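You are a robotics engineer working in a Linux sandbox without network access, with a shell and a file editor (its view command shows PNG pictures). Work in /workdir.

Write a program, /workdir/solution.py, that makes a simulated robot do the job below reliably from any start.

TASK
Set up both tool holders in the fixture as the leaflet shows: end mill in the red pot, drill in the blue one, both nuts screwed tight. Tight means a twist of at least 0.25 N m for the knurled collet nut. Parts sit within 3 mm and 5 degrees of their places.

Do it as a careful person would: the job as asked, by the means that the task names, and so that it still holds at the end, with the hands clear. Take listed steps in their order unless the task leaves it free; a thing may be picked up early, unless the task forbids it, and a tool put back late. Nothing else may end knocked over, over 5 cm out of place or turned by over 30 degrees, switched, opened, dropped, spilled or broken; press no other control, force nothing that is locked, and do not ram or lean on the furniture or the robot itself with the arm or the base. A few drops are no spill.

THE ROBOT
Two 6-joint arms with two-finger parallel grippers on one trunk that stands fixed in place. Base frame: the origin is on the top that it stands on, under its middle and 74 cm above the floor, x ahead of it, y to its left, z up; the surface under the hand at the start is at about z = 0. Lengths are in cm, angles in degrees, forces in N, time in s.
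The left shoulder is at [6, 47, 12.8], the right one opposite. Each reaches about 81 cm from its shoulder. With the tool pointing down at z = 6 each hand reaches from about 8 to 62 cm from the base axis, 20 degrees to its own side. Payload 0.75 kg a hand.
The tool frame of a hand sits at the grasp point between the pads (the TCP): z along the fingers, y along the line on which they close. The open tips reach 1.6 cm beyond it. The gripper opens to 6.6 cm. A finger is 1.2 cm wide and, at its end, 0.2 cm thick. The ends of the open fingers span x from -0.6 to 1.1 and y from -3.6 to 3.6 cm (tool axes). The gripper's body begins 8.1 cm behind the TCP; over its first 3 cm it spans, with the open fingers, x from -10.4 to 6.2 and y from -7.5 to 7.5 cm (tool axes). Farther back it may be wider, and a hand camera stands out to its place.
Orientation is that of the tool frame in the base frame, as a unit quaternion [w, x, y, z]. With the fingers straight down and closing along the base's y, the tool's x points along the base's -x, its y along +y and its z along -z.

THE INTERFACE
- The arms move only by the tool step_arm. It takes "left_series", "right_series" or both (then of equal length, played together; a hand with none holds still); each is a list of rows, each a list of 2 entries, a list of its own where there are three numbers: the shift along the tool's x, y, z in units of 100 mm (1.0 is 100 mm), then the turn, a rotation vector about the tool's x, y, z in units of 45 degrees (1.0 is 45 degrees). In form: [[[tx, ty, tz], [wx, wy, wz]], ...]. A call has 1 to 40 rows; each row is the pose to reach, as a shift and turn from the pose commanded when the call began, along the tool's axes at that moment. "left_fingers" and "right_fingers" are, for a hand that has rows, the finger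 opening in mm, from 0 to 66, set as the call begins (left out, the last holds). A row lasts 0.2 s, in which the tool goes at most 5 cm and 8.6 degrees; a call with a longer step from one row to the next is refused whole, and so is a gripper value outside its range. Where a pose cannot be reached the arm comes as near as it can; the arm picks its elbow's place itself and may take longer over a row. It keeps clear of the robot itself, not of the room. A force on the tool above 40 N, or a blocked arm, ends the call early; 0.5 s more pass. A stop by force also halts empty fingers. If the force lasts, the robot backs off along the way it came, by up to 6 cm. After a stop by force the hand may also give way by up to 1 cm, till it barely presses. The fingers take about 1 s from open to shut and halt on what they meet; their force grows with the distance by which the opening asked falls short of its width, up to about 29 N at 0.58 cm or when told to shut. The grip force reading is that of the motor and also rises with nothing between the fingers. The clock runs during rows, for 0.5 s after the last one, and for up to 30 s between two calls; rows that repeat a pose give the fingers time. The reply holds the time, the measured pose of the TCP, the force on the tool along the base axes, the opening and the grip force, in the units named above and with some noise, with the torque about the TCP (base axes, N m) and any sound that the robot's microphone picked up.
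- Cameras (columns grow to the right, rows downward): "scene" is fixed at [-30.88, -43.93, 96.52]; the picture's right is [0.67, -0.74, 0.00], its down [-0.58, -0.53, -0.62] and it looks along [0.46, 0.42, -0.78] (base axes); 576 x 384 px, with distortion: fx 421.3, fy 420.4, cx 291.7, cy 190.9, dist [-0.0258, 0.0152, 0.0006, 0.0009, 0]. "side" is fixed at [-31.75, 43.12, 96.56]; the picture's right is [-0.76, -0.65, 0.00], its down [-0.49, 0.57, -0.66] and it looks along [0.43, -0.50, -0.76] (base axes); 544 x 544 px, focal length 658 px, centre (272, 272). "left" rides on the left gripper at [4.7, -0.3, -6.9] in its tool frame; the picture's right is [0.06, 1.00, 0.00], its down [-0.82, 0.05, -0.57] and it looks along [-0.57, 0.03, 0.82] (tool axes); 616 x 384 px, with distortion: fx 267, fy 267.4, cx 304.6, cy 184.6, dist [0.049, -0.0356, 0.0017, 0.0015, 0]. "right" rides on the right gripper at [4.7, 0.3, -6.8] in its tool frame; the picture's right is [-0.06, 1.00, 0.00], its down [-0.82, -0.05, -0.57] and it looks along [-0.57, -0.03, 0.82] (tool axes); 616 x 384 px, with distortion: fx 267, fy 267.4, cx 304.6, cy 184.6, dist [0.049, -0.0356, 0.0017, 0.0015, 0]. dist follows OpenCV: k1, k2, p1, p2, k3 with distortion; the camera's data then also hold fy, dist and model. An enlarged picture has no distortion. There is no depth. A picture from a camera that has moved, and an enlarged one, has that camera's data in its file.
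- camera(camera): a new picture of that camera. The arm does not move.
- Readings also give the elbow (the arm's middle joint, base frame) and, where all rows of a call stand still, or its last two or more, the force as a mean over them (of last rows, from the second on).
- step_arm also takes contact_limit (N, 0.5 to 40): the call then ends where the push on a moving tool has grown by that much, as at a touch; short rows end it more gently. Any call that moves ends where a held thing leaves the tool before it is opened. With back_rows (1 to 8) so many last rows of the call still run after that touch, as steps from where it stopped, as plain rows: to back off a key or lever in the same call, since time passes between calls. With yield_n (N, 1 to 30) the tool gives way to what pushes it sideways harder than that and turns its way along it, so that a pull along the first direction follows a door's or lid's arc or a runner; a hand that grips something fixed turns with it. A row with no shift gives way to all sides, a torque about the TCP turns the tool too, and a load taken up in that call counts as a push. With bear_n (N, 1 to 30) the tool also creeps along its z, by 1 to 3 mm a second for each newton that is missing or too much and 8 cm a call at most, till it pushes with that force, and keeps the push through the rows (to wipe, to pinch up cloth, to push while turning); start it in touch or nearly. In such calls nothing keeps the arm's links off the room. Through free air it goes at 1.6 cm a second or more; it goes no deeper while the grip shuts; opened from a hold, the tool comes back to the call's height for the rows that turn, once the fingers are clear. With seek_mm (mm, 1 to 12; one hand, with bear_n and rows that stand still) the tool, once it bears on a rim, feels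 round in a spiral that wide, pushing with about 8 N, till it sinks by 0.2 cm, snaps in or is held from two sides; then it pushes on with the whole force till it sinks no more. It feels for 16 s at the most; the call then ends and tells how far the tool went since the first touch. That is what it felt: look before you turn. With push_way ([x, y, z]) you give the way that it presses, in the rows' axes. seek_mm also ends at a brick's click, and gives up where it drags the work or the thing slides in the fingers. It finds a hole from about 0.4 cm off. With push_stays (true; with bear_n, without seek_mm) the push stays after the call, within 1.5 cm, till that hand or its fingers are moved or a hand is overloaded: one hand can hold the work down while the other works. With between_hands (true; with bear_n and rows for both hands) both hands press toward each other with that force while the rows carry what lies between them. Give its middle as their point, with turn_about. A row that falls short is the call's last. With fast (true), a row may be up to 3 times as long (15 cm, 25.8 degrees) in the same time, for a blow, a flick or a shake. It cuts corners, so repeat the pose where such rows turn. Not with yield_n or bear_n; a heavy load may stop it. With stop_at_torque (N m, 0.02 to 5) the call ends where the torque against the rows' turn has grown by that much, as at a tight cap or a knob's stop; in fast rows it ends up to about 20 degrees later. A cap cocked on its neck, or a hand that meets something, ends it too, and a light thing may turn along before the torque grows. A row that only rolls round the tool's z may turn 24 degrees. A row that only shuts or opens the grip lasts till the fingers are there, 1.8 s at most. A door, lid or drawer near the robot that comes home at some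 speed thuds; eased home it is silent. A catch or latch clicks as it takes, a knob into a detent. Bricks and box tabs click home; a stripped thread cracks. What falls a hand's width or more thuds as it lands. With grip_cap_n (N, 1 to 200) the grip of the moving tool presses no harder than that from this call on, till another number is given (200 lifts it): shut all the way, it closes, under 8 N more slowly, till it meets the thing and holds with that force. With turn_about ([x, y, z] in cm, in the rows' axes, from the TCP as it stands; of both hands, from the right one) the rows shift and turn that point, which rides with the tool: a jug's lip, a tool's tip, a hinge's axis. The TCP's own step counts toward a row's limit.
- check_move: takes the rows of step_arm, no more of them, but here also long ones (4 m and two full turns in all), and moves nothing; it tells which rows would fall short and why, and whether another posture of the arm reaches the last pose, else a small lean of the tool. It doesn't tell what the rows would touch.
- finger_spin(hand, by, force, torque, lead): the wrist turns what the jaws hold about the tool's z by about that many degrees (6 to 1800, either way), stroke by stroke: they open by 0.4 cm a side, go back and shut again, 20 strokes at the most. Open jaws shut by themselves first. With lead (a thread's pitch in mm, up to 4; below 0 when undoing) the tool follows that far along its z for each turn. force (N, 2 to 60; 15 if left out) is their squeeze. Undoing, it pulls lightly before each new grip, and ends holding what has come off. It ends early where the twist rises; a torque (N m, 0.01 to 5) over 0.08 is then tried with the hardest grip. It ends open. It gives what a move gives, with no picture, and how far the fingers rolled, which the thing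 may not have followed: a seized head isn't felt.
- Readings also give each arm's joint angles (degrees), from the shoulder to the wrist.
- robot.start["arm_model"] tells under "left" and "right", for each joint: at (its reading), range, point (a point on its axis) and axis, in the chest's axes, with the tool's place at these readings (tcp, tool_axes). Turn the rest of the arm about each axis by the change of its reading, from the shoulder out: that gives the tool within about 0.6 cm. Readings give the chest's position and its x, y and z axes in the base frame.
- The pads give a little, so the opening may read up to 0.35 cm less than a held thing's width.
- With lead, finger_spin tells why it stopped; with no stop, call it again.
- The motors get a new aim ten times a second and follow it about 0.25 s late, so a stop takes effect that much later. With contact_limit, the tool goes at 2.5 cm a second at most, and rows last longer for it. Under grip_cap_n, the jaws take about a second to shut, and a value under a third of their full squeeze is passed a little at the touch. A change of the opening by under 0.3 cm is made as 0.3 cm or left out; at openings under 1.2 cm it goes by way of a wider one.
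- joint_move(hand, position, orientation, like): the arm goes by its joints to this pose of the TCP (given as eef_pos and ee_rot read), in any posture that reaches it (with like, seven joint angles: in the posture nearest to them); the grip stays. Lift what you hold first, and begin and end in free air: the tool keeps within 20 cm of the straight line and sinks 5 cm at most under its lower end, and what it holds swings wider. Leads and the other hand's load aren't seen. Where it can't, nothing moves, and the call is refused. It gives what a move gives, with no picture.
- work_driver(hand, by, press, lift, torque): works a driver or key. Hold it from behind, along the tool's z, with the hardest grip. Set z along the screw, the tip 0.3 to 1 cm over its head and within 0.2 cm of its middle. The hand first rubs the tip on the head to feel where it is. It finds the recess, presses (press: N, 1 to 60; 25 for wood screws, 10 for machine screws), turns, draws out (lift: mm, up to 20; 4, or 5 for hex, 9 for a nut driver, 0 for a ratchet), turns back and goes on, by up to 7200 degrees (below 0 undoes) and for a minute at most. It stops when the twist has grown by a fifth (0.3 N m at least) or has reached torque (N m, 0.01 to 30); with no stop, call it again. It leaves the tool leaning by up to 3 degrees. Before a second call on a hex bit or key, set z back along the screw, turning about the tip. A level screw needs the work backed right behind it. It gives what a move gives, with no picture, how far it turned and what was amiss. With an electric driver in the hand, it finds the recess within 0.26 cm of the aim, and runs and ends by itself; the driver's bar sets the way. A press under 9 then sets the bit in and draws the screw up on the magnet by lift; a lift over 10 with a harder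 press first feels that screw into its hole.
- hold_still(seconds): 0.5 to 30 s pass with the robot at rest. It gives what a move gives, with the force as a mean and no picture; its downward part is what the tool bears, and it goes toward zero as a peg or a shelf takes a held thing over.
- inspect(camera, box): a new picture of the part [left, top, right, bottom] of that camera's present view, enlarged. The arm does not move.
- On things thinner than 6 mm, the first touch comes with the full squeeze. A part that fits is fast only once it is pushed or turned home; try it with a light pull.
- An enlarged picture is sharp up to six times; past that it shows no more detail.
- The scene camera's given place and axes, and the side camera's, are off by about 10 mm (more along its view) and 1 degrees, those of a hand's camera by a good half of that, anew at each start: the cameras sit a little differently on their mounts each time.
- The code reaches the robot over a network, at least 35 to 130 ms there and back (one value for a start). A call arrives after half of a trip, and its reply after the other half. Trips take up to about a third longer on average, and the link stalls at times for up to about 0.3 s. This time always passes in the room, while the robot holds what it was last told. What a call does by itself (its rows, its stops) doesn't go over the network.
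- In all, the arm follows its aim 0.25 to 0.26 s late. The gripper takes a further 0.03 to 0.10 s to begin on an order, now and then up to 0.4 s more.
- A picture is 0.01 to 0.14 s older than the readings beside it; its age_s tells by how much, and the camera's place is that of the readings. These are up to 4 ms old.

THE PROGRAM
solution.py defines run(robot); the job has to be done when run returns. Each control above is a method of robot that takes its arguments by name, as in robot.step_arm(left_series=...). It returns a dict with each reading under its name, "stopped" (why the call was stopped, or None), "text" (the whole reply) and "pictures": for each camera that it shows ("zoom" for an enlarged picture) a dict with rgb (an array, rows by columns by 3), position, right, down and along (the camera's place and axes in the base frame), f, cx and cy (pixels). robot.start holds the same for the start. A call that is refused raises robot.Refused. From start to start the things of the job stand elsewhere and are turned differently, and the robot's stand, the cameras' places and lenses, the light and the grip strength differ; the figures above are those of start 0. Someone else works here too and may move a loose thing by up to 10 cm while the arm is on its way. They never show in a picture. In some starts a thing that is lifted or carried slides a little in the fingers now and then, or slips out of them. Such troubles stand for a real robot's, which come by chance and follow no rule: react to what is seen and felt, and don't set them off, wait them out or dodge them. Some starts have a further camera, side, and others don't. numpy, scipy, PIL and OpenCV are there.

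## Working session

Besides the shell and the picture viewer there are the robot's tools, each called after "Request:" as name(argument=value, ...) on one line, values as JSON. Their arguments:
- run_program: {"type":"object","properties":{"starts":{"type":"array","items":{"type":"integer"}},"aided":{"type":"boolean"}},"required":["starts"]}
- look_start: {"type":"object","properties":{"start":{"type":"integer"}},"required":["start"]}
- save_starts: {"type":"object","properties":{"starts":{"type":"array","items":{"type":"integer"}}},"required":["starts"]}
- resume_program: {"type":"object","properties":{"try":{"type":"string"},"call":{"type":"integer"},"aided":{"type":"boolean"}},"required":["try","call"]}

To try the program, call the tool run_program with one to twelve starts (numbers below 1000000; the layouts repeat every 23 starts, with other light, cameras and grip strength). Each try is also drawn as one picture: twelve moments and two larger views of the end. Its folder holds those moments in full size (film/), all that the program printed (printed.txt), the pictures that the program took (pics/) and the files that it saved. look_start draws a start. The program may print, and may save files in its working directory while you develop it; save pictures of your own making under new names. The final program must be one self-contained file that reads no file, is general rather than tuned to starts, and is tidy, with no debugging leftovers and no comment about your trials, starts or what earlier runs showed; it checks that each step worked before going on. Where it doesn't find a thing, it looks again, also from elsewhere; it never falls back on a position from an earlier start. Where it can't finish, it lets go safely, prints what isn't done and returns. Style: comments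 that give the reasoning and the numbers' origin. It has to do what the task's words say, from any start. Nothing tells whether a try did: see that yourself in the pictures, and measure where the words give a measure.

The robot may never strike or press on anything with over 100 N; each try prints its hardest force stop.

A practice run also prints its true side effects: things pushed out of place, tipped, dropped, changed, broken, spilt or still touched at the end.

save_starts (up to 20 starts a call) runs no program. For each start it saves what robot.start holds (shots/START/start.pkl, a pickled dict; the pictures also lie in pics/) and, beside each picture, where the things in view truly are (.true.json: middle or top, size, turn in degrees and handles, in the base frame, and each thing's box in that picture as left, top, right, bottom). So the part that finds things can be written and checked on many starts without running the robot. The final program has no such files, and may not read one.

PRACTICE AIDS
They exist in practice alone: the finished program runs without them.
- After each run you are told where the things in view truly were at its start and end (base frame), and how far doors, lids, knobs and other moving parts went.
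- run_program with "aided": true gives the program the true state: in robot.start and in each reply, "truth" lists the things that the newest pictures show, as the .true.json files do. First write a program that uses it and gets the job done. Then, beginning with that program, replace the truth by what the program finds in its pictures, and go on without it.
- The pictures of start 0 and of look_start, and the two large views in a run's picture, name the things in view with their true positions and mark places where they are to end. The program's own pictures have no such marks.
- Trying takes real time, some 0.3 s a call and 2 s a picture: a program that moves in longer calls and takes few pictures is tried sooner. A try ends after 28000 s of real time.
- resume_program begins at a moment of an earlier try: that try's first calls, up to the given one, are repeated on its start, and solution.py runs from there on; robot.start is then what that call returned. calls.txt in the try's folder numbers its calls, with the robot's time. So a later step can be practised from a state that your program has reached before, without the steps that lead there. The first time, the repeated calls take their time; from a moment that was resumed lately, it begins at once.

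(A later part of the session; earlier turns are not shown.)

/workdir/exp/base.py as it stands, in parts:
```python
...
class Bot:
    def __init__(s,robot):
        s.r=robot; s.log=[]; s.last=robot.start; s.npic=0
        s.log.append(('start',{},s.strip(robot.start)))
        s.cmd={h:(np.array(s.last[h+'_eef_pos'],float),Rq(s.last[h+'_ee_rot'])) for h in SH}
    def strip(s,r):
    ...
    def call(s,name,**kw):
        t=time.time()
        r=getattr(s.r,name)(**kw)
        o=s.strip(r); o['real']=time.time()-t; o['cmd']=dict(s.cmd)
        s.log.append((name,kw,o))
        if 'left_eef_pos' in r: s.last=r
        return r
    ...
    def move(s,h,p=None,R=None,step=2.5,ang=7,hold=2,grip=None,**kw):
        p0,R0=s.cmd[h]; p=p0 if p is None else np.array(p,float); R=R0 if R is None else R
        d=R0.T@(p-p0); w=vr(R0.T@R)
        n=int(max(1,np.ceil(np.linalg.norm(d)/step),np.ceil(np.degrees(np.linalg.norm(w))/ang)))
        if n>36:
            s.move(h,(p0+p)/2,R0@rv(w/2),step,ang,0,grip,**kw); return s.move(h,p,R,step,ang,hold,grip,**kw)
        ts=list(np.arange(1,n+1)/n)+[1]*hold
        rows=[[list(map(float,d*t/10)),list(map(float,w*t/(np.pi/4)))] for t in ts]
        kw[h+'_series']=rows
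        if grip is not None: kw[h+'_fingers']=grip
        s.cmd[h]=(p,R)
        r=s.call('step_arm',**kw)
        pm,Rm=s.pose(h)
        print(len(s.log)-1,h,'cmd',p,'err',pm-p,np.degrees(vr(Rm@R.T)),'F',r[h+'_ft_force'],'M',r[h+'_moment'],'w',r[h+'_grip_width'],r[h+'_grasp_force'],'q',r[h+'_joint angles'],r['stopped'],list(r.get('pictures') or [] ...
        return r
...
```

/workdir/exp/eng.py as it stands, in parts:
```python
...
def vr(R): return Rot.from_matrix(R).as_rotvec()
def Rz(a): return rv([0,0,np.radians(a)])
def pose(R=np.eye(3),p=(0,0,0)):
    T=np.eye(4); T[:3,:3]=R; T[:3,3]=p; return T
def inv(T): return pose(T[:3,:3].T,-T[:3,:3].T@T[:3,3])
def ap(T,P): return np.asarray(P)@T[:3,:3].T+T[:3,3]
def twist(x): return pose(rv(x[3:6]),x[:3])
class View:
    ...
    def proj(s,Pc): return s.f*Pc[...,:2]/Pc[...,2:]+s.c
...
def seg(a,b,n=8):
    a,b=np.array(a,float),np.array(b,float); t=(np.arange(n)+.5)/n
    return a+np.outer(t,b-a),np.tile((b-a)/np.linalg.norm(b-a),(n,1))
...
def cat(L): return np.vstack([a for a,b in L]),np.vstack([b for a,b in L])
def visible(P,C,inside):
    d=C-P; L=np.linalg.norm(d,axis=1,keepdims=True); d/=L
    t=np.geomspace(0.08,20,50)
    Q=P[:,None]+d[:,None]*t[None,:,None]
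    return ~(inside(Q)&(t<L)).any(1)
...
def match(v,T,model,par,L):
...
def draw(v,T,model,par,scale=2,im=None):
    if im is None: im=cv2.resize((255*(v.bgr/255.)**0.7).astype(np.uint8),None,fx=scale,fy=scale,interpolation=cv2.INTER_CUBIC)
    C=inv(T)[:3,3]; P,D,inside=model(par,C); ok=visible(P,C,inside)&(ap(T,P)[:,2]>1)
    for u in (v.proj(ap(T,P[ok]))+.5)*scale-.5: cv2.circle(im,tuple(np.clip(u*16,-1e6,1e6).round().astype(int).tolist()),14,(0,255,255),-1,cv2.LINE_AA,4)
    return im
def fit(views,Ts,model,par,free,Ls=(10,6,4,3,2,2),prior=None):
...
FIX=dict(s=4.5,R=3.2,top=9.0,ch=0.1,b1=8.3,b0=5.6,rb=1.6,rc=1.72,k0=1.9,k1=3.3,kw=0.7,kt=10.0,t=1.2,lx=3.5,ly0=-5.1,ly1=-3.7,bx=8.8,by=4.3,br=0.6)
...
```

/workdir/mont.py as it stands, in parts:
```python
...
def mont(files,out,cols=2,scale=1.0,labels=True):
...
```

Request:
run_program(starts=[0,2,7], aided=true)

```text
start 0: the program ran to its end; ended at 119 s after 80 calls; force stops 0; side effects: none; picture: runs/005_start0/film.png
truly, at the start (base frame, cm): tightening fixture middle [18.3, -9.0, 5.0], turned 0.0 degrees; tool holder middle [20.2, 17.2, 2.3], turned -130.0 degrees; red collet middle [9.7, -24.7, 2.5], turned -82.0 degrees; end mill middle [22.6, -23.0, 4.9], turned -82.0 degrees; tool holder middle [20.3, 23.9, 1.9], turned -6.0 degrees; blue collet middle [10.6, -31.6, 2.5], turned -82.0 degrees; twist drill middle [23.5, -29.9, 4.9], turned -82.0 degrees; knurled collet nut middle [16.2, -23.8, 3.3], turned -82.0 degrees; knurled collet nut middle [17.2, -30.7, 3.3], turned -82.0 degrees; collet board middle [16.3, -27.3, 1.2], turned -82.0 degrees
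truly, at the end (base frame, cm): tightening fixture middle [18.3, -9.0, 5.0], turned 0.0 degrees; tool holder middle [20.2, 17.2, 2.3], turned -130.0 degrees; red collet middle [9.7, -24.7, 2.5], turned -82.0 degrees; end mill middle [22.6, -23.0, 4.9], turned -82.0 degrees; tool holder middle [20.3, 23.9, 1.9], turned -6.0 degrees; blue collet middle [10.6, -31.6, 2.5], turned -82.0 degrees; twist drill middle [23.5, -29.9, 4.9], turned -82.0 degrees; knurled collet nut middle [16.2, -23.8, 3.3], turned -82.0 degrees; knurled collet nut middle [17.2, -30.7, 3.3], turned -82.0 degrees; collet board middle [16.3, -27.3, 1.2], turned -82.0 degrees; taper stand middle [15.1, 11.1, 4.3], turned -92.0 degrees; tool set leaflet middle [44.6, -7.1, 13.3], turned -89.0 degrees
6.55 None
41 left cmd [22. 20. 28.] err [-0.14  0.07 -0.1 ] [ 0.49 -0.5  -0.07] F [-2.9, 5.5, -3.4] w 6.61 None
42 left cmd [22. 20. 28.] err [-0.13  0.04 -0.06] [ 0.49 -0.5  -0.07] F [-3.0, 6.9, -5.9] M [-0.25, -0.02, -0.05] w 4.5 0.0 q [59.9, -1.5, 0.0, 82.6, -0.7, 109.1, 0.4] None [] t 67.1 1.4
44 left cmd [22. 20. 28.] err [-0.13  0.   -0.11] [ 0.59 -0.55 -0.08] F [-2.2, 5.9, -3.9] M [-0.09, 0.02, 0.01] w 2.5 0.0 q [60.0, -1.4, 0.0, 82.6, -0.7, 109.1, 0.4] None [] t 68.5 1.1
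46 left cmd [22. 20. 28.] err [-0.16 -0.01 -0.12] [ 0.49 -0.5  -0.07] F [-0.1, -1.3, 2.9] M [0.18, 0.0, 0.05] w 6.61 0.1 q [60.0, -1.4, 0.0, 82.6, -0.6, 109.1, 0.4] None [] t 70.6 1.5
48 left cmd [22.77  4.63 25.81] err [ 0.06  0.31 -0.29] [ 1.02 -0.81 -0.04] F [-4.6, 9.6, -4.5] w 6.61 None
50 left cmd [17.58 -0.29 23.65] err [ 0.04 -0.16 -1.84] [ 2.27 -0.37  0.39] F [2.0, -10.2, 2.0] w 6.61 None
52 left cmd [ 8.83  4.49 23.13] err [ 0.13 -0.33 -1.41] [ 1.83 -1.23 -0.18] F [0.7, -10.9, 2.2] w 6.61 None
54 left cmd [19.97  2.23 25.32] err [-0.28 -0.03 -0.36] [ 0.71 -1.03  0.12] F [-4.5, 11.6, -5.8] w 6.61 None
56 left cmd [22.26 -1.4  17.43] err [-0.11 -0.1   0.07] [ 0.47 -0.75 -0.11] F [-0.4, -0.7, 3.1] w 6.61 None
58 left cmd [ 8.47  1.92 20.26] err [ 0.18 -0.08 -1.54] [ 2.08 -1.04  0.17] F [0.9, -10.4, 2.1] w 6.61 None
60 left cmd [21.78 -1.68 19.25] err [-0.04  0.15 -0.44] [ 0.9  -0.81  0.18] F [-4.3, 11.9, -3.6] w 6.61 None
62 left cmd [18.84 -1.01 21.7 ] err [-0.   -0.25 -2.  ] [ 2.58 -0.32 -0.35] F [4.8, -12.5, 1.8] w 6.61 None
64 left cmd [22.56  3.4  21.69] err [ 0.09 -0.07 -1.5 ] [ 2.18  0.03 -0.17] F [4.9, -10.7, 2.7] w 6.61 None
66 left cmd [11.28 -0.64 23.9 ] err [ 0.22 -0.1  -2.14] [ 3.08 -0.76 -0.13] F [0.7, -0.6, -3.3] w 6.61 None
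68 left cmd [20.43  1.52 22.63] err [-0.17 -0.03 -0.4 ] [ 0.91 -0.98 -0.13] F [-5.6, 12.4, -5.7] w 6.61 None
70 left cmd [22.17  3.99 18.14] err [ 0.06 -0.16 -1.52] [ 2.12 -0.01  0.03] F [2.9, -9.8, 1.2] w 6.61 None
72 left cmd [17.36 -0.15 18.89] err [ 0.16  0.36 -0.56] [ 0.89 -0.86 -0.07] F [-2.5, 9.0, -3.5] w 6.61 None
74 left cmd [15.91 -0.02 18.24] err [ 0.28 -0.04 -1.65] [ 2.55 -0.56  0.15] F [2.6, -8.0, -0.6] w 6.61 None
76 left cmd [20.59 -1.55 25.07] err [-0.06 -0.02 -0.46] [ 0.88 -0.88 -0.09] F [-8.3, 15.8, -8.5] w 6.61 None
78 left cmd [17.86  0.5  21.48] err [ 0.35 -0.18 -2.04] [ 2.33 -0.35  0.05] F [4.9, -13.3, 4.1] w 6.61 None
80 left cmd [24. 24. 30.] err [ 0.19 -0.53 -0.63] [ 0.97  0.02 -0.46] F [5.8, -7.8, 3.4] w 6.61 None

start 2: the program ran to its end; ended at 117 s after 80 calls; force stops 0; side effects: none; picture: runs/005_start2/film.png
truly, at the start (base frame, cm): tightening fixture middle [13.0, -4.0, 5.0], turned -90.0 degrees; tool holder middle [9.0, 10.9, 2.3], turned 99.0 degrees; red collet middle [12.2, -22.9, 2.5], turned -93.0 degrees; end mill middle [25.1, -23.5, 4.9], turned -93.0 degrees; tool holder middle [26.7, 18.2, 2.1], turned 98.0 degrees; blue collet middle [11.8, -29.9, 2.5], turned -93.0 degrees; twist drill middle [24.8, -30.5, 4.9], turned -93.0 degrees; knurled collet nut middle [18.8, -23.2, 3.3], turned -93.0 degrees; knurled collet nut middle [18.4, -30.2, 3.3], turned -93.0 degrees; collet board middle [18.2, -26.7, 1.2], turned -93.0 degrees; tool set leaflet middle [42.4, -8.0, 13.3], turned -81.0 degrees
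truly, at the end (base frame, cm): tightening fixture middle [13.0, -4.0, 5.0], turned -90.0 degrees; tool holder middle [9.0, 10.9, 2.3], turned 99.0 degrees; red collet middle [12.2, -22.9, 2.5], turned -93.0 degrees; end mill middle [25.1, -23.5, 4.9], turned -93.0 degrees; tool holder middle [26.7, 18.2, 2.1], turned 98.0 degrees; blue collet middle [11.8, -29.9, 2.5], turned -93.0 degrees; twist drill middle [24.8, -30.5, 4.9], turned -93.0 degrees; knurled collet nut middle [18.8, -23.2, 3.3], turned -93.0 degrees; knurled collet nut middle [18.4, -30.2, 3.3], turned -93.0 degrees; collet board middle [18.2, -26.7, 1.2], turned -93.0 degrees; taper stand middle [9.8, 17.7, 4.3], turned -65.0 degrees; tool set leaflet middle [42.4, -8.0, 13.3], turned -81.0 degrees

41 left cmd [22. 20. 28.] err [-0.13  0.31 -0.29] [ 0.65 -0.74  0.32] F [-4.3, 6.7, -6.0] w 6.6 None
42 left cmd [22. 20. 28.] err [-0.15  0.3  -0.25] [ 0.8  -0.7   0.31] F [-3.4, 7.1, -5.9] M [-0.2, -0.11, -0.02] w 4.5 0.0 q [59.9, -1.9, 0.0, 83.5, -0.9, 108.8, 0.6] None [] t 64.9 1.7
44 left cmd [22. 20. 28.] err [-0.14  0.28 -0.24] [ 0.8  -0.7   0.31] F [-3.4, 5.0, -3.6] M [-0.14, -0.04, -0.01] w 2.5 0.0 q [59.9, -1.9, 0.0, 83.4, -0.9, 108.8, 0.6] None [] t 66.5 1.4
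46 left cmd [22. 20. 28.] err [-0.16  0.29 -0.21] [ 0.8  -0.7   0.31] F [-2.9, 5.0, -3.9] M [-0.13, -0.06, -0.02] w 6.55 0.0 q [59.9, -1.9, 0.0, 83.4, -0.9, 108.8, 0.6] None [] t 68.3 1.5
48 left cmd [ 9.94  2.55 24.66] err [ 0.11  0.24 -0.59] [ 1.3  -0.88  0.64] F [-0.7, 13.4, -5.2] w 6.55 None
50 left cmd [ 8.47  1.92 20.26] err [ 0.12 -0.16 -1.78] [ 2.54 -0.84  0.19] F [1.2, -11.6, 2.5] w 6.55 None
52 left cmd [21.78 -1.68 19.25] err [-0.05  0.17 -0.67] [ 1.12 -0.73  0.18] F [-5.7, 13.1, -4.9] w 6.55 None
54 left cmd [20.13  2.5  23.45] err [ 0.04  0.01 -0.48] [ 0.72 -0.83  0.15] F [-8.5, 17.7, -7.6] w 6.55 None
56 left cmd [20.43  1.52 22.63] err [ 0.17 -0.31 -2.04] [ 2.64  0.14 -0.08] F [6.1, -14.3, 5.0] w 6.55 None
58 left cmd [18.37  0.16 17.98] err [ 0.2   0.13 -0.53] [ 0.82 -0.58  0.37] F [-5.2, 16.7, -4.2] w 6.55 None
60 left cmd [15.39  3.47 18.02] err [ 0.24 -0.07 -1.79] [ 2.37 -0.41 -0.11] F [4.1, -11.4, 1.3] w 6.55 None
62 left cmd [12.59  0.76 17.3 ] err [ 0.16  0.25 -0.57] [ 1.1  -0.74  0.13] F [-0.8, 8.7, -2.3] w 6.55 None
64 left cmd [20.59 -1.55 25.07] err [-0.05  0.03 -0.55] [ 1.   -0.64  0.06] F [-7.2, 17.5, -9.5] w 6.55 None
66 left cmd [17.86  0.5  21.48] err [ 0.47 -0.12 -2.1 ] [ 2.69 -0.09 -0.17] F [6.6, -15.7, 3.2] w 6.55 None
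68 left cmd [18.81  1.46 21.2 ] err [ 0.11 -0.24 -1.77] [ 2.55 -0.06 -0.05] F [4.6, -10.1, 2.6] w 6.55 None
70 left cmd [14.19  7.31 20.34] err [ 0.21 -0.11 -1.67] [ 2.48 -0.34  0.08] F [1.4, -5.4, -0.9] w 6.55 None
72 left cmd [18.25  0.12 27.09] err [-0.1  -0.11 -0.55] [ 0.85 -0.78  0.31] F [-6.0, 17.5, -10.2] w 6.55 None
74 left cmd [ 9.01  0.47 25.96] err [ 0.03 -0.44 -2.2 ] [ 2.91 -0.48 -0.06] F [0.2, -16.6, 5.9] w 6.55 None
76 left cmd [12.6   4.32 18.11] err [-0.03  0.14 -1.78] [ 2.84 -0.65 -0.19] F [1.7, -11.2, 2.0] w 6.55 None
78 left cmd [ 8.53  0.24 20.13] err [ 0.06  0.36 -0.85] [ 1.26 -0.79  0.06] F [-0.9, 6.9, -1.6] w 6.55 None
80 left cmd [24. 24. 30.] err [-0.04 -0.59 -1.18] [ 1.87  0.46 -0.01] F [0.8, -0.6, -4.3] w 6.55 None

start 7: the program ran to its end; ended at 119 s after 80 calls; force stops 0; side effects: none; picture: runs/005_start7/film.png
truly, at the start (base frame, cm): tightening fixture middle [13.0, -4.0, 5.0], turned -90.0 degrees; tool holder middle [-3.6, 24.7, 2.1], turned -121.0 degrees; red collet middle [9.3, -20.3, 2.5], turned -89.0 degrees; end mill middle [22.3, -20.0, 4.9], turned -89.0 degrees; tool holder middle [25.3, 12.3, 6.5], turned -65.0 degrees; blue collet middle [12.2, -33.0, 1.7], turned -157.0 degrees; twist drill middle [22.5, -27.0, 4.9], turned -89.0 degrees; knurled collet nut middle [15.9, -20.1, 3.3], turned -89.0 degrees; knurled collet nut middle [16.1, -27.1, 3.3], turned -89.0 degrees; collet board middle [15.6, -23.6, 1.2], turned -89.0 degrees
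truly, at the end (base frame, cm): tightening fixture middle [13.0, -4.0, 5.0], turned -90.0 degrees; tool holder middle [-3.6, 24.7, 2.1], turned -121.0 degrees; red collet middle [9.3, -20.3, 2.5], turned -89.0 degrees; end mill middle [22.3, -20.0, 4.9], turned -89.0 degrees; tool holder middle [25.3, 12.3, 6.5], turned -65.0 degrees; blue collet middle [12.2, -33.0, 1.7], turned -157.0 degrees; twist drill middle [22.5, -27.0, 4.9], turned -89.0 degrees; knurled collet nut middle [15.9, -20.1, 3.3], turned -89.0 degrees; knurled collet nut middle [16.1, -27.1, 3.3], turned -89.0 degrees; taper stand middle [16.3, 14.3, 4.3], turned -95.0 degrees; collet board middle [15.6, -23.6, 1.2], turned -89.0 degrees; tool set leaflet middle [41.3, -0.6, 13.3], turned -92.0 degrees
6.56 None
41 left cmd [22. 20. 28.] err [ 0.06 -0.08  0.01] [-0.15 -0.95  0.14] F [0.2, 1.2, 0.9] w 6.6 None
42 left cmd [22. 20. 28.] err [ 0.02 -0.09 -0.04] [-0.1  -0.83 -0.01] F [0.8, -0.2, 4.8] M [0.0, -0.03, -0.01] w 4.5 0.0 q [59.8, -1.5, 0.0, 82.5, -0.6, 108.6, 0.3] None [] t 66.1 1.6
44 left cmd [22. 20. 28.] err [-0.02 -0.08 -0.08] [ 0.06 -0.79 -0.02] F [1.1, -1.3, 3.5] M [0.02, 0.03, 0.02] w 2.5 0.1 q [59.8, -1.5, 0.0, 82.5, -0.6, 108.6, 0.3] None [] t 67.6 0.9
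46 left cmd [22. 20. 28.] err [-0.03 -0.07 -0.11] [ 0.06 -0.79 -0.02] F [0.4, -0.1, 1.5] M [-0.15, -0.12, -0.03] w 6.56 0.1 q [59.8, -1.5, 0.0, 82.6, -0.6, 108.6, 0.3] None [] t 69.3 1.4
48 left cmd [ 9.94  2.55 24.66] err [ 0.21  0.21 -0.61] [ 1.27 -1.03  0.38] F [-1.6, 16.0, -7.1] w 6.56 None
50 left cmd [ 8.47  1.92 20.26] err [ 0.06 -0.23 -1.68] [ 2.45 -1.09  0.09] F [-1.2, -11.4, 2.0] w 6.56 None
52 left cmd [21.78 -1.68 19.25] err [-0.14  0.06 -0.44] [ 0.83 -0.94  0.35] F [-6.4, 14.7, -6.1] w 6.56 None
54 left cmd [20.13  2.5  23.45] err [-0.12  0.07 -0.33] [ 0.95 -0.77  0.23] F [-8.8, 18.5, -8.9] w 6.56 None
56 left cmd [20.43  1.52 22.63] err [ 0.09 -0.42 -1.92] [ 2.45  0.06 -0.42] F [7.2, -18.3, 5.8] w 6.56 None
58 left cmd [18.37  0.16 17.98] err [ 0.09  0.16 -0.48] [ 0.95 -0.95  0.58] F [-5.0, 17.6, -6.2] w 6.56 None
60 left cmd [15.39  3.47 18.02] err [ 0.24 -0.2  -1.62] [ 2.59 -0.68 -0.25] F [5.1, -12.5, 2.6] w 6.56 None
62 left cmd [12.59  0.76 17.3 ] err [ 0.11  0.34 -0.59] [ 1.2  -0.8  -0.22] F [-2.0, 11.5, -4.2] w 6.56 None
64 left cmd [20.59 -1.55 25.07] err [-0.18 -0.03 -0.52] [ 1.01 -0.65  0.14] F [-6.5, 17.8, -9.2] w 6.56 None
66 left cmd [17.86  0.5  21.48] err [ 0.29 -0.47 -2.1 ] [ 2.54 -0.28 -0.23] F [5.3, -16.9, 5.1] w 6.56 None
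68 left cmd [18.81  1.46 21.2 ] err [ 0.11 -0.22 -1.71] [ 2.61 -0.32 -0.11] F [5.6, -12.3, 2.4] w 6.56 None
70 left cmd [14.19  7.31 20.34] err [ 0.13 -0.19 -1.58] [ 2.07 -0.4  -0.08] F [1.7, -7.4, -1.4] w 6.56 None
72 left cmd [18.25  0.12 27.09] err [-0.12 -0.06 -0.44] [ 0.85 -0.78 -0.05] F [-5.9, 21.3, -11.9] w 6.56 None
74 left cmd [ 9.01  0.47 25.96] err [-0.22 -0.52 -2.13] [ 2.71 -0.78 -0.08] F [0.0, -19.9, 8.1] w 6.56 None
76 left cmd [12.6   4.32 18.11] err [ 0.05 -0.17 -1.46] [ 2.47 -0.97 -0.41] F [1.0, -11.9, 1.7] w 6.56 None
78 left cmd [ 8.53  0.24 20.13] err [ 0.14  0.25 -0.72] [ 1.43 -1.32 -0.18] F [0.1, 10.7, -3.6] w 6.56 None
80 left cmd [24. 24. 30.] err [-0.01 -0.35 -1.03] [1.97 0.4  0.13] F [-1.4, -0.7, -7.3] w 6.56 None
```

```bash
cd /workdir; ls runs; grep -h stopped runs/00[567]*/printed.txt
```

```text
002_start0
003_start0
004_start2
005_start0
005_start2
005_start7
```

```bash
cd /workdir; cat >> exp/eng.py <<'E'
def Rq(q): return Rot.from_quat([q[1],q[2],q[3],q[0]]).as_matrix()
def load_run(d):
    L=pickle.load(open(d+'/log.pkl','rb')); files=[f for f in sorted(glob.glob(d+'/pics/*.png')) if not f.split('/')[-1].startswith('000')]
    out=[]; last=L[0][2]; k=0
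    for n,kw,o in L[1:]:
        if 'left_eef_pos' in o: last=o
        if n in('camera','inspect'):
            v=View(files[k]); k+=1; v.cam=kw['camera']; v.read=last; v.truth=o.get('truth'); out.append(v)
            if v.cam in('left','right'):
                v.tool=pose(Rq(last[v.cam+'_ee_rot']),last[v.cam+'_eef_pos']); v.w=last[v.cam+'_grip_width']; v.q=np.array(last[v.cam+'_joint angles'])
    return out,L
FIN=dict(xa=0.6,xb=-0.6,sb=-0.3,ox=0.3,oy=0.3,th=0.2,dw=0.0,w=6.6)
def fingers(p,C):
    L=[]
    for s in (1,-1):
        y=s*(p['w']/2+p['dw']); b=np.array([p['xb'],y,1.6]); a=np.array([p['xa'],y+s*p['th'],1.6])
        L+=[seg([p['xa']-.1,y,1.6],b+[.1,0,0],8),seg(b+np.array([p['sb'],0,-1])*.15,b+np.array([p['sb'],0,-1])*5,24),seg(a+np.array([p['ox'],s*p['oy'],-1])*.1,a+np.array([p['ox'],s*p['oy'],-1])*2.5,20),seg([p['xa'],y,1.6],a,2)]
    return (*cat(L),lambda Q:np.zeros(Q.shape[:-1],bool))
def chamfer(v,nb=8,cap=12):
    g=[(cv2.Sobel(v.img[...,c],cv2.CV_32F,1,0)/8,cv2.Sobel(v.img[...,c],cv2.CV_32F,0,1)/8) for c in range(3)]
    m=np.array([a*a+b*b for a,b in g]).argmax(0); gx=np.choose(m,[a for a,b in g]); gy=np.choose(m,[b for a,b in g])
    e=cv2.Canny((gx*40).astype(np.int16),(gy*40).astype(np.int16),50,110,L2gradient=True)>0
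    ang=np.arctan2(gy,gx)%np.pi/np.pi*nb
    return np.array([cv2.distanceTransform((~(e&(np.abs((ang-k+nb/2)%nb-nb/2)<0.8))).astype(np.uint8),cv2.DIST_L2,3) for k in range(nb)])
def score(v,D,Ts,P,Tn,cap):
    Pc=np.einsum('kij,nj->kni',Ts[:,:3,:3],P)+Ts[:,None,:3,3]; uv=v.proj(Pc); t=v.proj(Pc+0.01*np.einsum('kij,nj->kni',Ts[:,:3,:3],Tn))-uv
    b=np.round((np.arctan2(t[...,1],t[...,0])+np.pi/2)/np.pi*len(D)).astype(int)%len(D); H,W=D.shape[1:]
    i=uv.round().astype(int); ok=(i>=0).all(-1)&(i<[W,H]).all(-1); i=np.clip(i,0,[W-1,H-1])
    if getattr(v,'mask',None) is not None: ok&=v.mask[i[...,1],i[...,0]]==0
    return np.where(ok,np.minimum(D[b,i[...,1],i[...,0]],cap),0.6*cap).mean(1)/cap
def twists(X):
    T=np.tile(np.eye(4),(len(X),1,1)); T[:,:3,:3]=Rot.from_rotvec(X[:,3:]).as_matrix(); T[:,:3,3]=X[:,:3]; return T
def coarse(v,A,B,sig,model,par,n=3000,rng=np.random.default_rng(0)):
    """best x with object-in-camera = A @ twist(x) @ B"""
    D=chamfer(v); C=inv(A@B)[:3,3]; P,Tn,ins=model(par,C); ok=np.flatnonzero(visible(P,C,ins)); ok=rng.choice(ok,min(160,len(ok)),False); P,Tn=P[ok],Tn[ok]
    X=rng.normal(size=(n,6))*sig
    for cap,k,s in ((16,30,.3),(10,20,.18),(7,10,.1),(5,5,.06),(4,3,.04),(3,1,0)):
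        sc=score(v,D,A@twists(X)@B,P,Tn,cap); o=np.argsort(sc)[:k]; best=X[o]
        X=np.vstack([best,np.repeat(best,900//k,0)+rng.normal(size=(900//k*k,6))*sig*s])
    return A@twist(best[0])@B,sc.min()
E
cat > exp/f2.py <<'E'
import sys; sys.path[:0]=['/workdir/exp','/workdir']
from eng import *; from mont import mont
# back-project hand-picked corners on the inner face
V,L=load_run('runs/003_start0'); v=[x for x in V if '029' in x.path][0]; M=inv(v.tool)@v.T
for nm,(u,w),y in [('Lnear',(230.1,141.7),-3.3),('Lfar',(234.9,163.7),-3.3),('Lin',(174.1,375.7),-3.3),('apex',(215.7,183.7),-3.3),('Rnear',(410.1,131.7),3.3),('Rfar',(406.5,155.7),3.3),('Rin',(504.5,375.7),3.3),('apex',(431,173),3.3)]:
    d=M[:3,:3]@np.r_[(np.array([u,w])-v.c)/v.f,1]; print(nm,M[:3,3]+d*(y-M[1,3])/d[1])
E
python3 exp/f2.py
```

```text
Lnear [-0.29 -3.3   3.81]
Lfar [-1.36 -3.3   3.74]
Lin [-2.54 -3.3  -4.26]
apex [-0.67 -3.3   1.13]
Rnear [1.14 3.3  0.75]
Rfar [0.34 3.3  0.7 ]
Rin [-0.67  3.3  -5.05]
apex [ 0.81  3.3  -1.08]
```

```bash
cd /workdir; cat > exp/f2.py <<'E'
import sys; sys.path[:0]=['/workdir/exp','/workdir']
from eng import *; from mont import mont
par=dict(FIN,xa=0.45,xb=-0.45,sb=-0.16,ox=0.2,oy=0.45,th=0.15)
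G=[]
for d in ('runs/005_start0','runs/005_start2','runs/005_start7'):
    V,L=load_run(d)
    for h in('right','left'):
        vs=[v for v in V if v.cam==h]; Ms=np.array([inv(v.tool)@v.T for v in vs]); M=pose(Rot.from_matrix(Ms[:,:3,:3]).mean().as_matrix(),Ms[:,:3,3].mean(0))
        print(h,M[:3,3],M[:3,:3].round(4).tolist())
        vs=vs[:3]; T,s=coarse(vs[2],inv(M),np.eye(4),np.array([.5,.5,.5,.005,.005,.005]),fingers,dict(par,w=vs[2].w))
        G.append([vs,T,M])
free=['xa','xb','sb','ox','oy','th','dw']
for Lr in (10,8,6,4,3,2,2):
    Ms=[[match(v,T,fingers,dict(par,w=v.w),Lr) for v in vs] for vs,T,M in G]
    def res(x):
        p=dict(par); p.update({k:par[k]+x[36+i] for i,k in enumerate(free)}); r=[]
        for i,(vs,T,M) in enumerate(G):
            T2=T@twist(x[6*i:6*i+6]); E=inv(T2)
            for v,(idx,n,q,_) in zip(vs,Ms[i]): r.append(((v.proj(ap(T2,fingers(dict(p,w=v.w),None)[0][idx]))-q)*n).sum(1))
            r+=[(E[:3,3]-M[:3,3])/0.5*.3,vr(E[:3,:3]@M[:3,:3].T)/0.01*.3]
        return np.concatenate(r+[[(p['xa']+p['xb'])*100]])
    s=least_squares(res,np.zeros(36+len(free)),loss='cauchy',f_scale=max(.4,Lr/4),max_nfev=10)
    for i,g in enumerate(G): g[1]=g[1]@twist(s.x[6*i:6*i+6])
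    par.update({k:par[k]+s.x[36+i] for i,k in enumerate(free)})
print({k:round(float(v),3) for k,v in par.items()},np.median(abs(s.fun)))
for vs,T,M in G: E=inv(T); print(E[:3,3]-M[:3,3],np.degrees(vr(E[:3,:3]@M[:3,:3].T)))
pickle.dump([inv(T) for vs,T,M in G],open('exp/he.pkl','wb'))
mont([draw(v,T,fingers,dict(par,w=v.w),2)[200:,200:1050] for vs,T,M in G[:2] for v in vs[1:]],'v/a.png',2,0.8)
E
python3 exp/f2.py
```

```text
right [ 4.72  0.28 -6.86] [[-0.0604, -0.8169, -0.5736], [0.9982, -0.0492, -0.0349], [0.0003, -0.5746, 0.8184]]
left [ 4.68 -0.24 -6.83] [[0.059, -0.8167, -0.574], [0.9983, 0.0483, 0.0339], [-0.0, -0.575, 0.8182]]
right [ 4.72  0.27 -6.87] [[-0.0587, -0.8166, -0.5742], [0.9983, -0.0487, -0.0328], [-0.0012, -0.5752, 0.818]]
left [ 4.72 -0.21 -6.83] [[0.0607, -0.8169, -0.5736], [0.9982, 0.0499, 0.0347], [0.0003, -0.5746, 0.8184]]
right [ 4.69  0.28 -6.86] [[-0.0601, -0.8166, -0.574], [0.9982, -0.049, -0.0349], [0.0004, -0.5751, 0.8181]]
left [ 4.73 -0.32 -6.83] [[0.0593, -0.8167, -0.574], [0.9982, 0.0484, 0.0343], [-0.0002, -0.575, 0.8182]]
{'xa': 0.51, 'xb': -0.51, 'sb': -0.153, 'ox': 0.228, 'oy': 0.352, 'th': 0.151, 'dw': 0.059, 'w': 6.6} 0.24927085965579118
[ 0.1  -0.36 -0.77] [ 0.7  -0.08  0.51]
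[-0.73  0.03  0.09] [ 1.67 -0.27  0.68]
[-0.79  0.33 -0.03] [-0.02 -0.44  0.37]
[-0.5   0.1  -0.37] [-0.21 -0.4  -0.39]
[-1.17 -0.21  1.23] [ 0.04 -0.64  0.58]
[-0.03  0.4  -0.35] [0.82 0.42 0.46]
```

View /workdir/v/a.png

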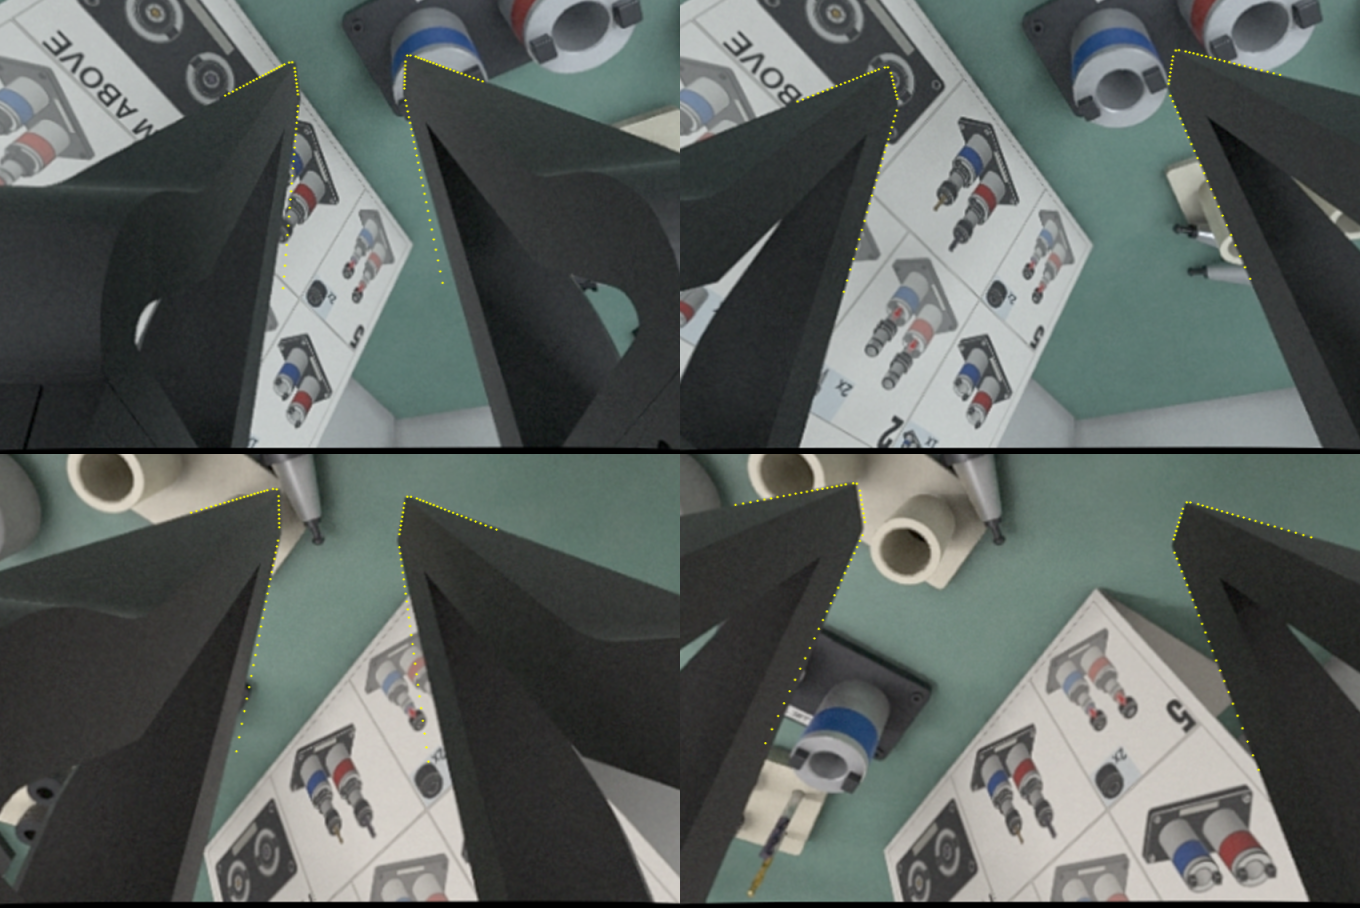

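```bash
cd /workdir; sed -i "s/np.array(\[p\['sb'\],0,-1\])/np.array([p['sb'],s*p['sy'],-1])/g; s/^FIN=dict(/FIN=dict(sy=0.05,/" exp/eng.py; sed -i "s/free=\['xa'/free=['sy','xa'/" exp/f2.py
cat >> exp/f2.py <<'E'
E=[]
for s in range(20):
    st=pickle.load(open(f'shots/{s}/start.pkl','rb'))
    for h in ('left','right'):
        v=View(f'shots/{s}/pics/000_{h}.png'); sg=1 if h=='left' else -1
        M=pose(Rot.from_matrix(np.array([[sg*.0598,-.8167,-.574],[.9982,sg*.049,sg*.0344],[0,-.575,.8182]])).as_matrix(),[4.71,-sg*.27,-6.85])
        p=dict(par,w=st[h+'_grip_width']); T,sc=coarse(v,inv(M),np.eye(4),np.array([.6,.6,.6,.005,.005,.005]),fingers,p)
        for Lr in (5,3,2):
            idx,n,q,_=match(v,T,fingers,p,Lr); P=fingers(p,None)[0][idx]
            def res(x):
                T2=T@twist(x); Ei=inv(T2); return np.r_[((v.proj(ap(T2,P))-q)*n).sum(1),vr(Ei[:3,:3]@M[:3,:3].T)/0.01*.5]
            r=least_squares(res,np.zeros(6),loss='cauchy',f_scale=.7); T=T@twist(r.x)
        Ei=inv(T); E.append(np.r_[Ei[:3,3]-M[:3,3],np.degrees(vr(Ei[:3,:3]@M[:3,:3].T)),sc,np.median(abs(r.fun))])
E=np.array(E); print(E[:8]); print(E.mean(0),E.std(0),abs(E).max(0))
E
python3 exp/f2.py
```

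```text
right [ 4.72  0.28 -6.86] [[-0.0604, -0.8169, -0.5736], [0.9982, -0.0492, -0.0349], [0.0003, -0.5746, 0.8184]]
left [ 4.68 -0.24 -6.83] [[0.059, -0.8167, -0.574], [0.9983, 0.0483, 0.0339], [-0.0, -0.575, 0.8182]]
right [ 4.72  0.27 -6.87] [[-0.0587, -0.8166, -0.5742], [0.9983, -0.0487, -0.0328], [-0.0012, -0.5752, 0.818]]
left [ 4.72 -0.21 -6.83] [[0.0607, -0.8169, -0.5736], [0.9982, 0.0499, 0.0347], [0.0003, -0.5746, 0.8184]]
right [ 4.69  0.28 -6.86] [[-0.0601, -0.8166, -0.574], [0.9982, -0.049, -0.0349], [0.0004, -0.5751, 0.8181]]
left [ 4.73 -0.32 -6.83] [[0.0593, -0.8167, -0.574], [0.9982, 0.0484, 0.0343], [-0.0002, -0.575, 0.8182]]
{'sy': 0.101, 'xa': 0.501, 'xb': -0.501, 'sb': -0.364, 'ox': 0.196, 'oy': 0.445, 'th': 0.169, 'dw': -0.003, 'w': 6.6} 0.10710014026921008
[ 0.02 -0.43 -0.56] [ 0.46 -0.18  0.31]
[-0.9 -0.3  0.3] [-0.16  0.22 -0.16]
[-0.92  0.37  0.16] [ 0.33 -0.19  0.4 ]
[-0.65  0.16 -0.19] [ 0.08 -0.04 -0.2 ]
[-1.27 -0.16  1.4 ] [ 0.41 -0.49  0.69]
[-0.06  0.24 -0.13] [ 0.06 -0.05  0.03]
[[-0.93 -0.26  0.32 -0.13  0.23 -0.11  0.07  0.06]
 [ 0.03 -0.42 -0.59  0.46 -0.13  0.31  0.05  0.04]
 [-0.05 -0.02 -0.56 -0.83  0.14  0.2   0.19  0.06]
 [ 0.1  -0.03  0.28  0.29 -0.57  0.08  0.11  0.07]
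 [-0.64  0.22 -0.16  0.1   0.   -0.25  0.06  0.06]
 [-0.92  0.38  0.14  0.3  -0.1   0.32  0.05  0.07]
 [ 0.15 -0.41 -0.46 -0.79 -0.37 -0.63  0.1   0.04]
 [-0.75  0.43  0.77  0.01  0.14  0.1   0.04  0.05]]
[-0.41  0.02  0.04 -0.02  0.06 -0.01  0.08  0.06] [0.45 0.33 0.56 0.34 0.33 0.42 0.04 0.01] [1.36 0.94 1.43 0.83 0.71 0.95 0.19 0.09]
```

```bash
cd /workdir; cat >> exp/eng.py <<'E'
FIN=dict(sy=0.101,xa=0.9,xb=-0.1,sb=-0.364,ox=0.196,oy=0.445,th=0.169,dw=0.0,w=6.6)
def finger_mask(v,E,w,grow=5):
    m=np.zeros(v.img.shape[:2],np.uint8); T=inv(E)
    for s in (1,-1):
        for P in ([[.9,0,1.6],[-.1,0,1.6],[.9,.17,1.6],[-2.9,.78,-6.1],[1.8,2.2,-3.],[1.8,2.2,-5],[1.8,.5,-5],[-2.9,4,-6.1]],[[2.4,.4,-2.8],[2.4,6,-2.8],[-1,6,-5.5],[-1,.5,-5.5],[3.6,.6,-5],[3.6,4,-5]]):
            P=(np.array(P)+[0,w/2,0])*[1,s,1]; Pc=ap(T,P); Pc[:,2]=np.maximum(Pc[:,2],.5)
            cv2.fillConvexPoly(m,cv2.convexHull(np.clip(v.proj(Pc),-2e4,2e4).astype(np.int32)),255)
    return cv2.dilate(m,np.ones((2*grow+1,)*2,np.uint8))
E
cat > exp/f3.py <<'E'
import sys; sys.path[:0]=['/workdir/exp','/workdir']
from eng import *; from mont import mont
HE=[pose(E[:3,:3],E[:3,3]+[.4,0,0]) for E in pickle.load(open('exp/he.pkl','rb'))]
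A=[]; k=0
for d,F in (('runs/005_start0',pose(Rz(0),[18.3,-9,0])),('runs/005_start2',pose(Rz(-90),[13,-4,0])),('runs/005_start7',pose(Rz(-90),[13,-4,0]))):
    V,L=load_run(d)
    for h in('right','left'):
        for v in [v for v in V if v.cam==h][3:]:
            v.E=HE[k]; v.F=F; v.g=k; v.mask=finger_mask(v,v.E,v.w)
            v.Tf,v.sc=coarse(v,inv(v.E),inv(v.tool)@F,np.array([.6,.6,.6,.06,.06,.06]),fixture,FIX,6000); A.append(v)
        k+=1
print(np.array([v.sc for v in A]))
S=sorted(A,key=lambda v:v.sc)[:14]
Ts,par,e=fit(S,[v.Tf for v in S],fixture,FIX,list(set(FIX)-{'bx','by','br'}),(5,4,3,2,2))
print({k:round(float(v),3) for k,v in par.items()},e)
out=[]
for v in A:
    (T,),_,e=fit([v],[v.Tf],fixture,par,[],(5,3,2,2)); v.Tf=T
    true=v.F@inv(T)@inv(v.E); out.append(dict(g=v.g,h=v.cam,q=v.q,tool=v.tool,true=true,e=e,sc=v.sc,F=np.array(v.read[v.cam+'_ft_force']),cmd=v.read['cmd'][v.cam]))
pickle.dump((out,par),open('exp/cal.pkl','wb'))
for o in out[:32]: print(o['g'],o['q'][[0,1,3,4,5,6]].round(),o['true'][:3,3]-o['tool'][:3,3],np.degrees(vr(o['true'][:3,:3]@o['tool'][:3,:3].T)),round(o['e'],2),round(o['sc'],2))
mont([np.where(cv2.resize(v.mask,None,fx=1.5,fy=1.5)[...,None]>0,draw(v,v.Tf,fixture,par,1.5)//2+np.uint8([60,0,0]),draw(v,v.Tf,fixture,par,1.5)) for v in S[:4]],'v/a.png',2)
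E
time python3 exp/f3.py
```

```text
[0.35 0.37 0.31 0.36 0.38 0.33 0.34 0.41 0.34 0.36 0.29 0.3  0.32 0.34 0.27 0.38 0.29 0.3  0.32 0.31 0.4  0.29 0.35 0.3  0.37 0.34 0.31 0.34 0.38 0.39 0.31 0.32 0.25
 0.34 0.27 0.34 0.4  0.33 0.3  0.3  0.34 0.41 0.37 0.35 0.3  0.28 0.35 0.34 0.31 0.37 0.43 0.42 0.49 0.33 0.41 0.42 0.47 0.4  0.36 0.42 0.3  0.33 0.39 0.4  0.24 0.31
 0.33 0.38 0.36 0.37 0.33 0.3  0.32 0.45 0.36 0.26 0.36 0.35 0.31 0.28 0.31 0.34 0.37 0.35 0.32 0.31 0.3  0.37 0.4  0.35 0.4  0.38 0.31 0.31 0.33 0.34]
{'s': 4.507, 'R': 3.107, 'top': 8.649, 'ch': -0.001, 'b1': 7.944, 'b0': 5.144, 'rb': 1.599, 'rc': 1.607, 'k0': 1.804, 'k1': 2.868, 'kw': 0.704, 'kt': 9.593, 't': 1.188, 'lx': 3.234, 'ly0': -5.075, 'ly1': -3.729, 'bx': 8.8, 'by': 4.3, 'br': 0.6} 0.2370250021128236
0 [ 61. -25. 123.  19.  67. -40.] [ 0.51 -0.04 -0.8 ] [-1.05 -4.6   3.93] 0.19 0.35
0 [ 78.  25.  54.  -5. 102.  84.] [ 0.43  0.62 -0.09] [-0.57 -4.07  3.  ] 0.28 0.37
0 [ 87.  -8. 104.  -7.  83.  -9.] [ 0.71  0.58 -0.14] [ 0.12 -3.8   4.27] 0.19 0.31
0 [ 61.  -6. 109.  15.  61. -88.] [ 0.3   0.13 -0.63] [-1.63 -4.49  4.45] 0.25 0.36
0 [ 88.  -6. 113. -25.  63. -19.] [0.27 0.81 0.2 ] [-0.69 -4.08  5.06] 0.22 0.38
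0 [ 58.  14.  81.  17.  97. -46.] [ 0.4   0.14 -0.81] [-0.88 -3.46  3.75] 0.31 0.33
0 [ 68. -24. 128.   8.  58. -13.] [ 0.52  0.2  -0.46] [-0.88 -4.67  4.56] 0.2 0.34
0 [ 47. -26. 138.  52.  39.  33.] [-0.27 -0.03 -1.06] [-2.51 -5.27  3.84] 0.2 0.41
0 [ 76. -14. 107.   3.  70.  12.] [ 0.58  0.33 -0.33] [-0.29 -4.78  3.86] 0.21 0.34
0 [80. -4. 98.  4. 78. 32.] [ 0.62  0.42 -0.4 ] [ 0.01 -4.36  3.93] 0.24 0.36
0 [ 81. -20. 111. -18.  80. -45.] [0.68 0.57 0.08] [-1.03 -4.14  3.96] 0.17 0.29
0 [ 80. -15. 111. -12.  75. -64.] [ 0.62  0.48 -0.02] [-0.85 -4.21  4.21] 0.21 0.3
0 [ 82. -18. 112.  -5.  66.  67.] [ 0.6   0.42 -0.17] [-0.08 -4.94  4.01] 0.24 0.32
0 [ 88. -10. 113. -16.  64. 114.] [0.45 0.68 0.06] [-0.12 -4.67  4.63] 0.26 0.34
0 [ 47. -28. 112.  14.  73. -91.] [ 0.56 -0.04 -0.64] [-2.9  -4.23  3.03] 0.18 0.27
0 [ 86. -10. 106.  -6.  70.  32.] [ 0.55  0.54 -0.14] [ 0.17 -4.55  4.23] 0.26 0.38
1 [63. 14. 67. 12. 92. 15.] [ 0.11  0.31 -0.16] [-0.82  1.71 -0.6 ] 0.24 0.29
1 [ 82.   6.  91. -19.  54. -70.] [ 0.2   0.47 -0.51] [0.45 1.57 0.3 ] 0.23 0.3
1 [ 93.   1.  94. -17.  66.  52.] [ 0.2   0.49 -0.48] [0.35 1.4  0.12] 0.21 0.32
1 [73. 14. 68.  0. 86. 16.] [ 0.07  0.39 -0.27] [-0.29  1.59 -0.5 ] 0.25 0.31
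1 [ 71.  19.  75.   2.  69. -23.] [ 0.15  0.34 -0.24] [-0.12  1.69 -0.17] 0.23 0.4
1 [88.  2. 99. -5. 53. 45.] [ 0.22  0.41 -0.39] [0.21 1.53 0.21] 0.25 0.29
1 [ 71.  24.  66.   2.  80. -66.] [ 0.07  0.27 -0.27] [-0.16  1.93 -0.34] 0.28 0.35
1 [ 68.  19.  74.  20.  75. -33.] [ 0.1   0.24 -0.08] [-0.66  1.78 -0.35] 0.2 0.3
1 [ 68.   7.  90.   3.  62. -30.] [ 0.1   0.34 -0.33] [-0.5   1.71 -0.09] 0.2 0.37
1 [83.  6. 88.  2. 59. 46.] [ 0.17  0.36 -0.29] [-0.06  1.46  0.05] 0.18 0.34
1 [ 67.  26.  55.  15. 100.  31.] [ 0.15  0.34 -0.1 ] [-0.75  1.74 -0.43] 0.25 0.31
1 [ 64.   5. 101.  16.  50. -67.] [ 0.14  0.24 -0.24] [-0.48  1.64  0.08] 0.28 0.34
1 [ 72.   7.  96.  12.  50. -36.] [ 0.15  0.3  -0.23] [-0.32  1.53  0.1 ] 0.24 0.38
1 [ 78.   6. 100.   0.  44.  78.] [ 0.25  0.37 -0.36] [-0.14  1.26  0.48] 0.19 0.39
1 [ 69.  37.  31.  12. 112. -28.] [ 0.19  0.35 -0.14] [-0.37  1.97 -0.95] 0.34 0.31
1 [70. 23. 65. 13. 90. -9.] [ 0.09  0.27 -0.14] [-0.42  1.81 -0.33] 0.21 0.32
real	3m28.734s
user	3m27.484s
sys	0m3.760s
```

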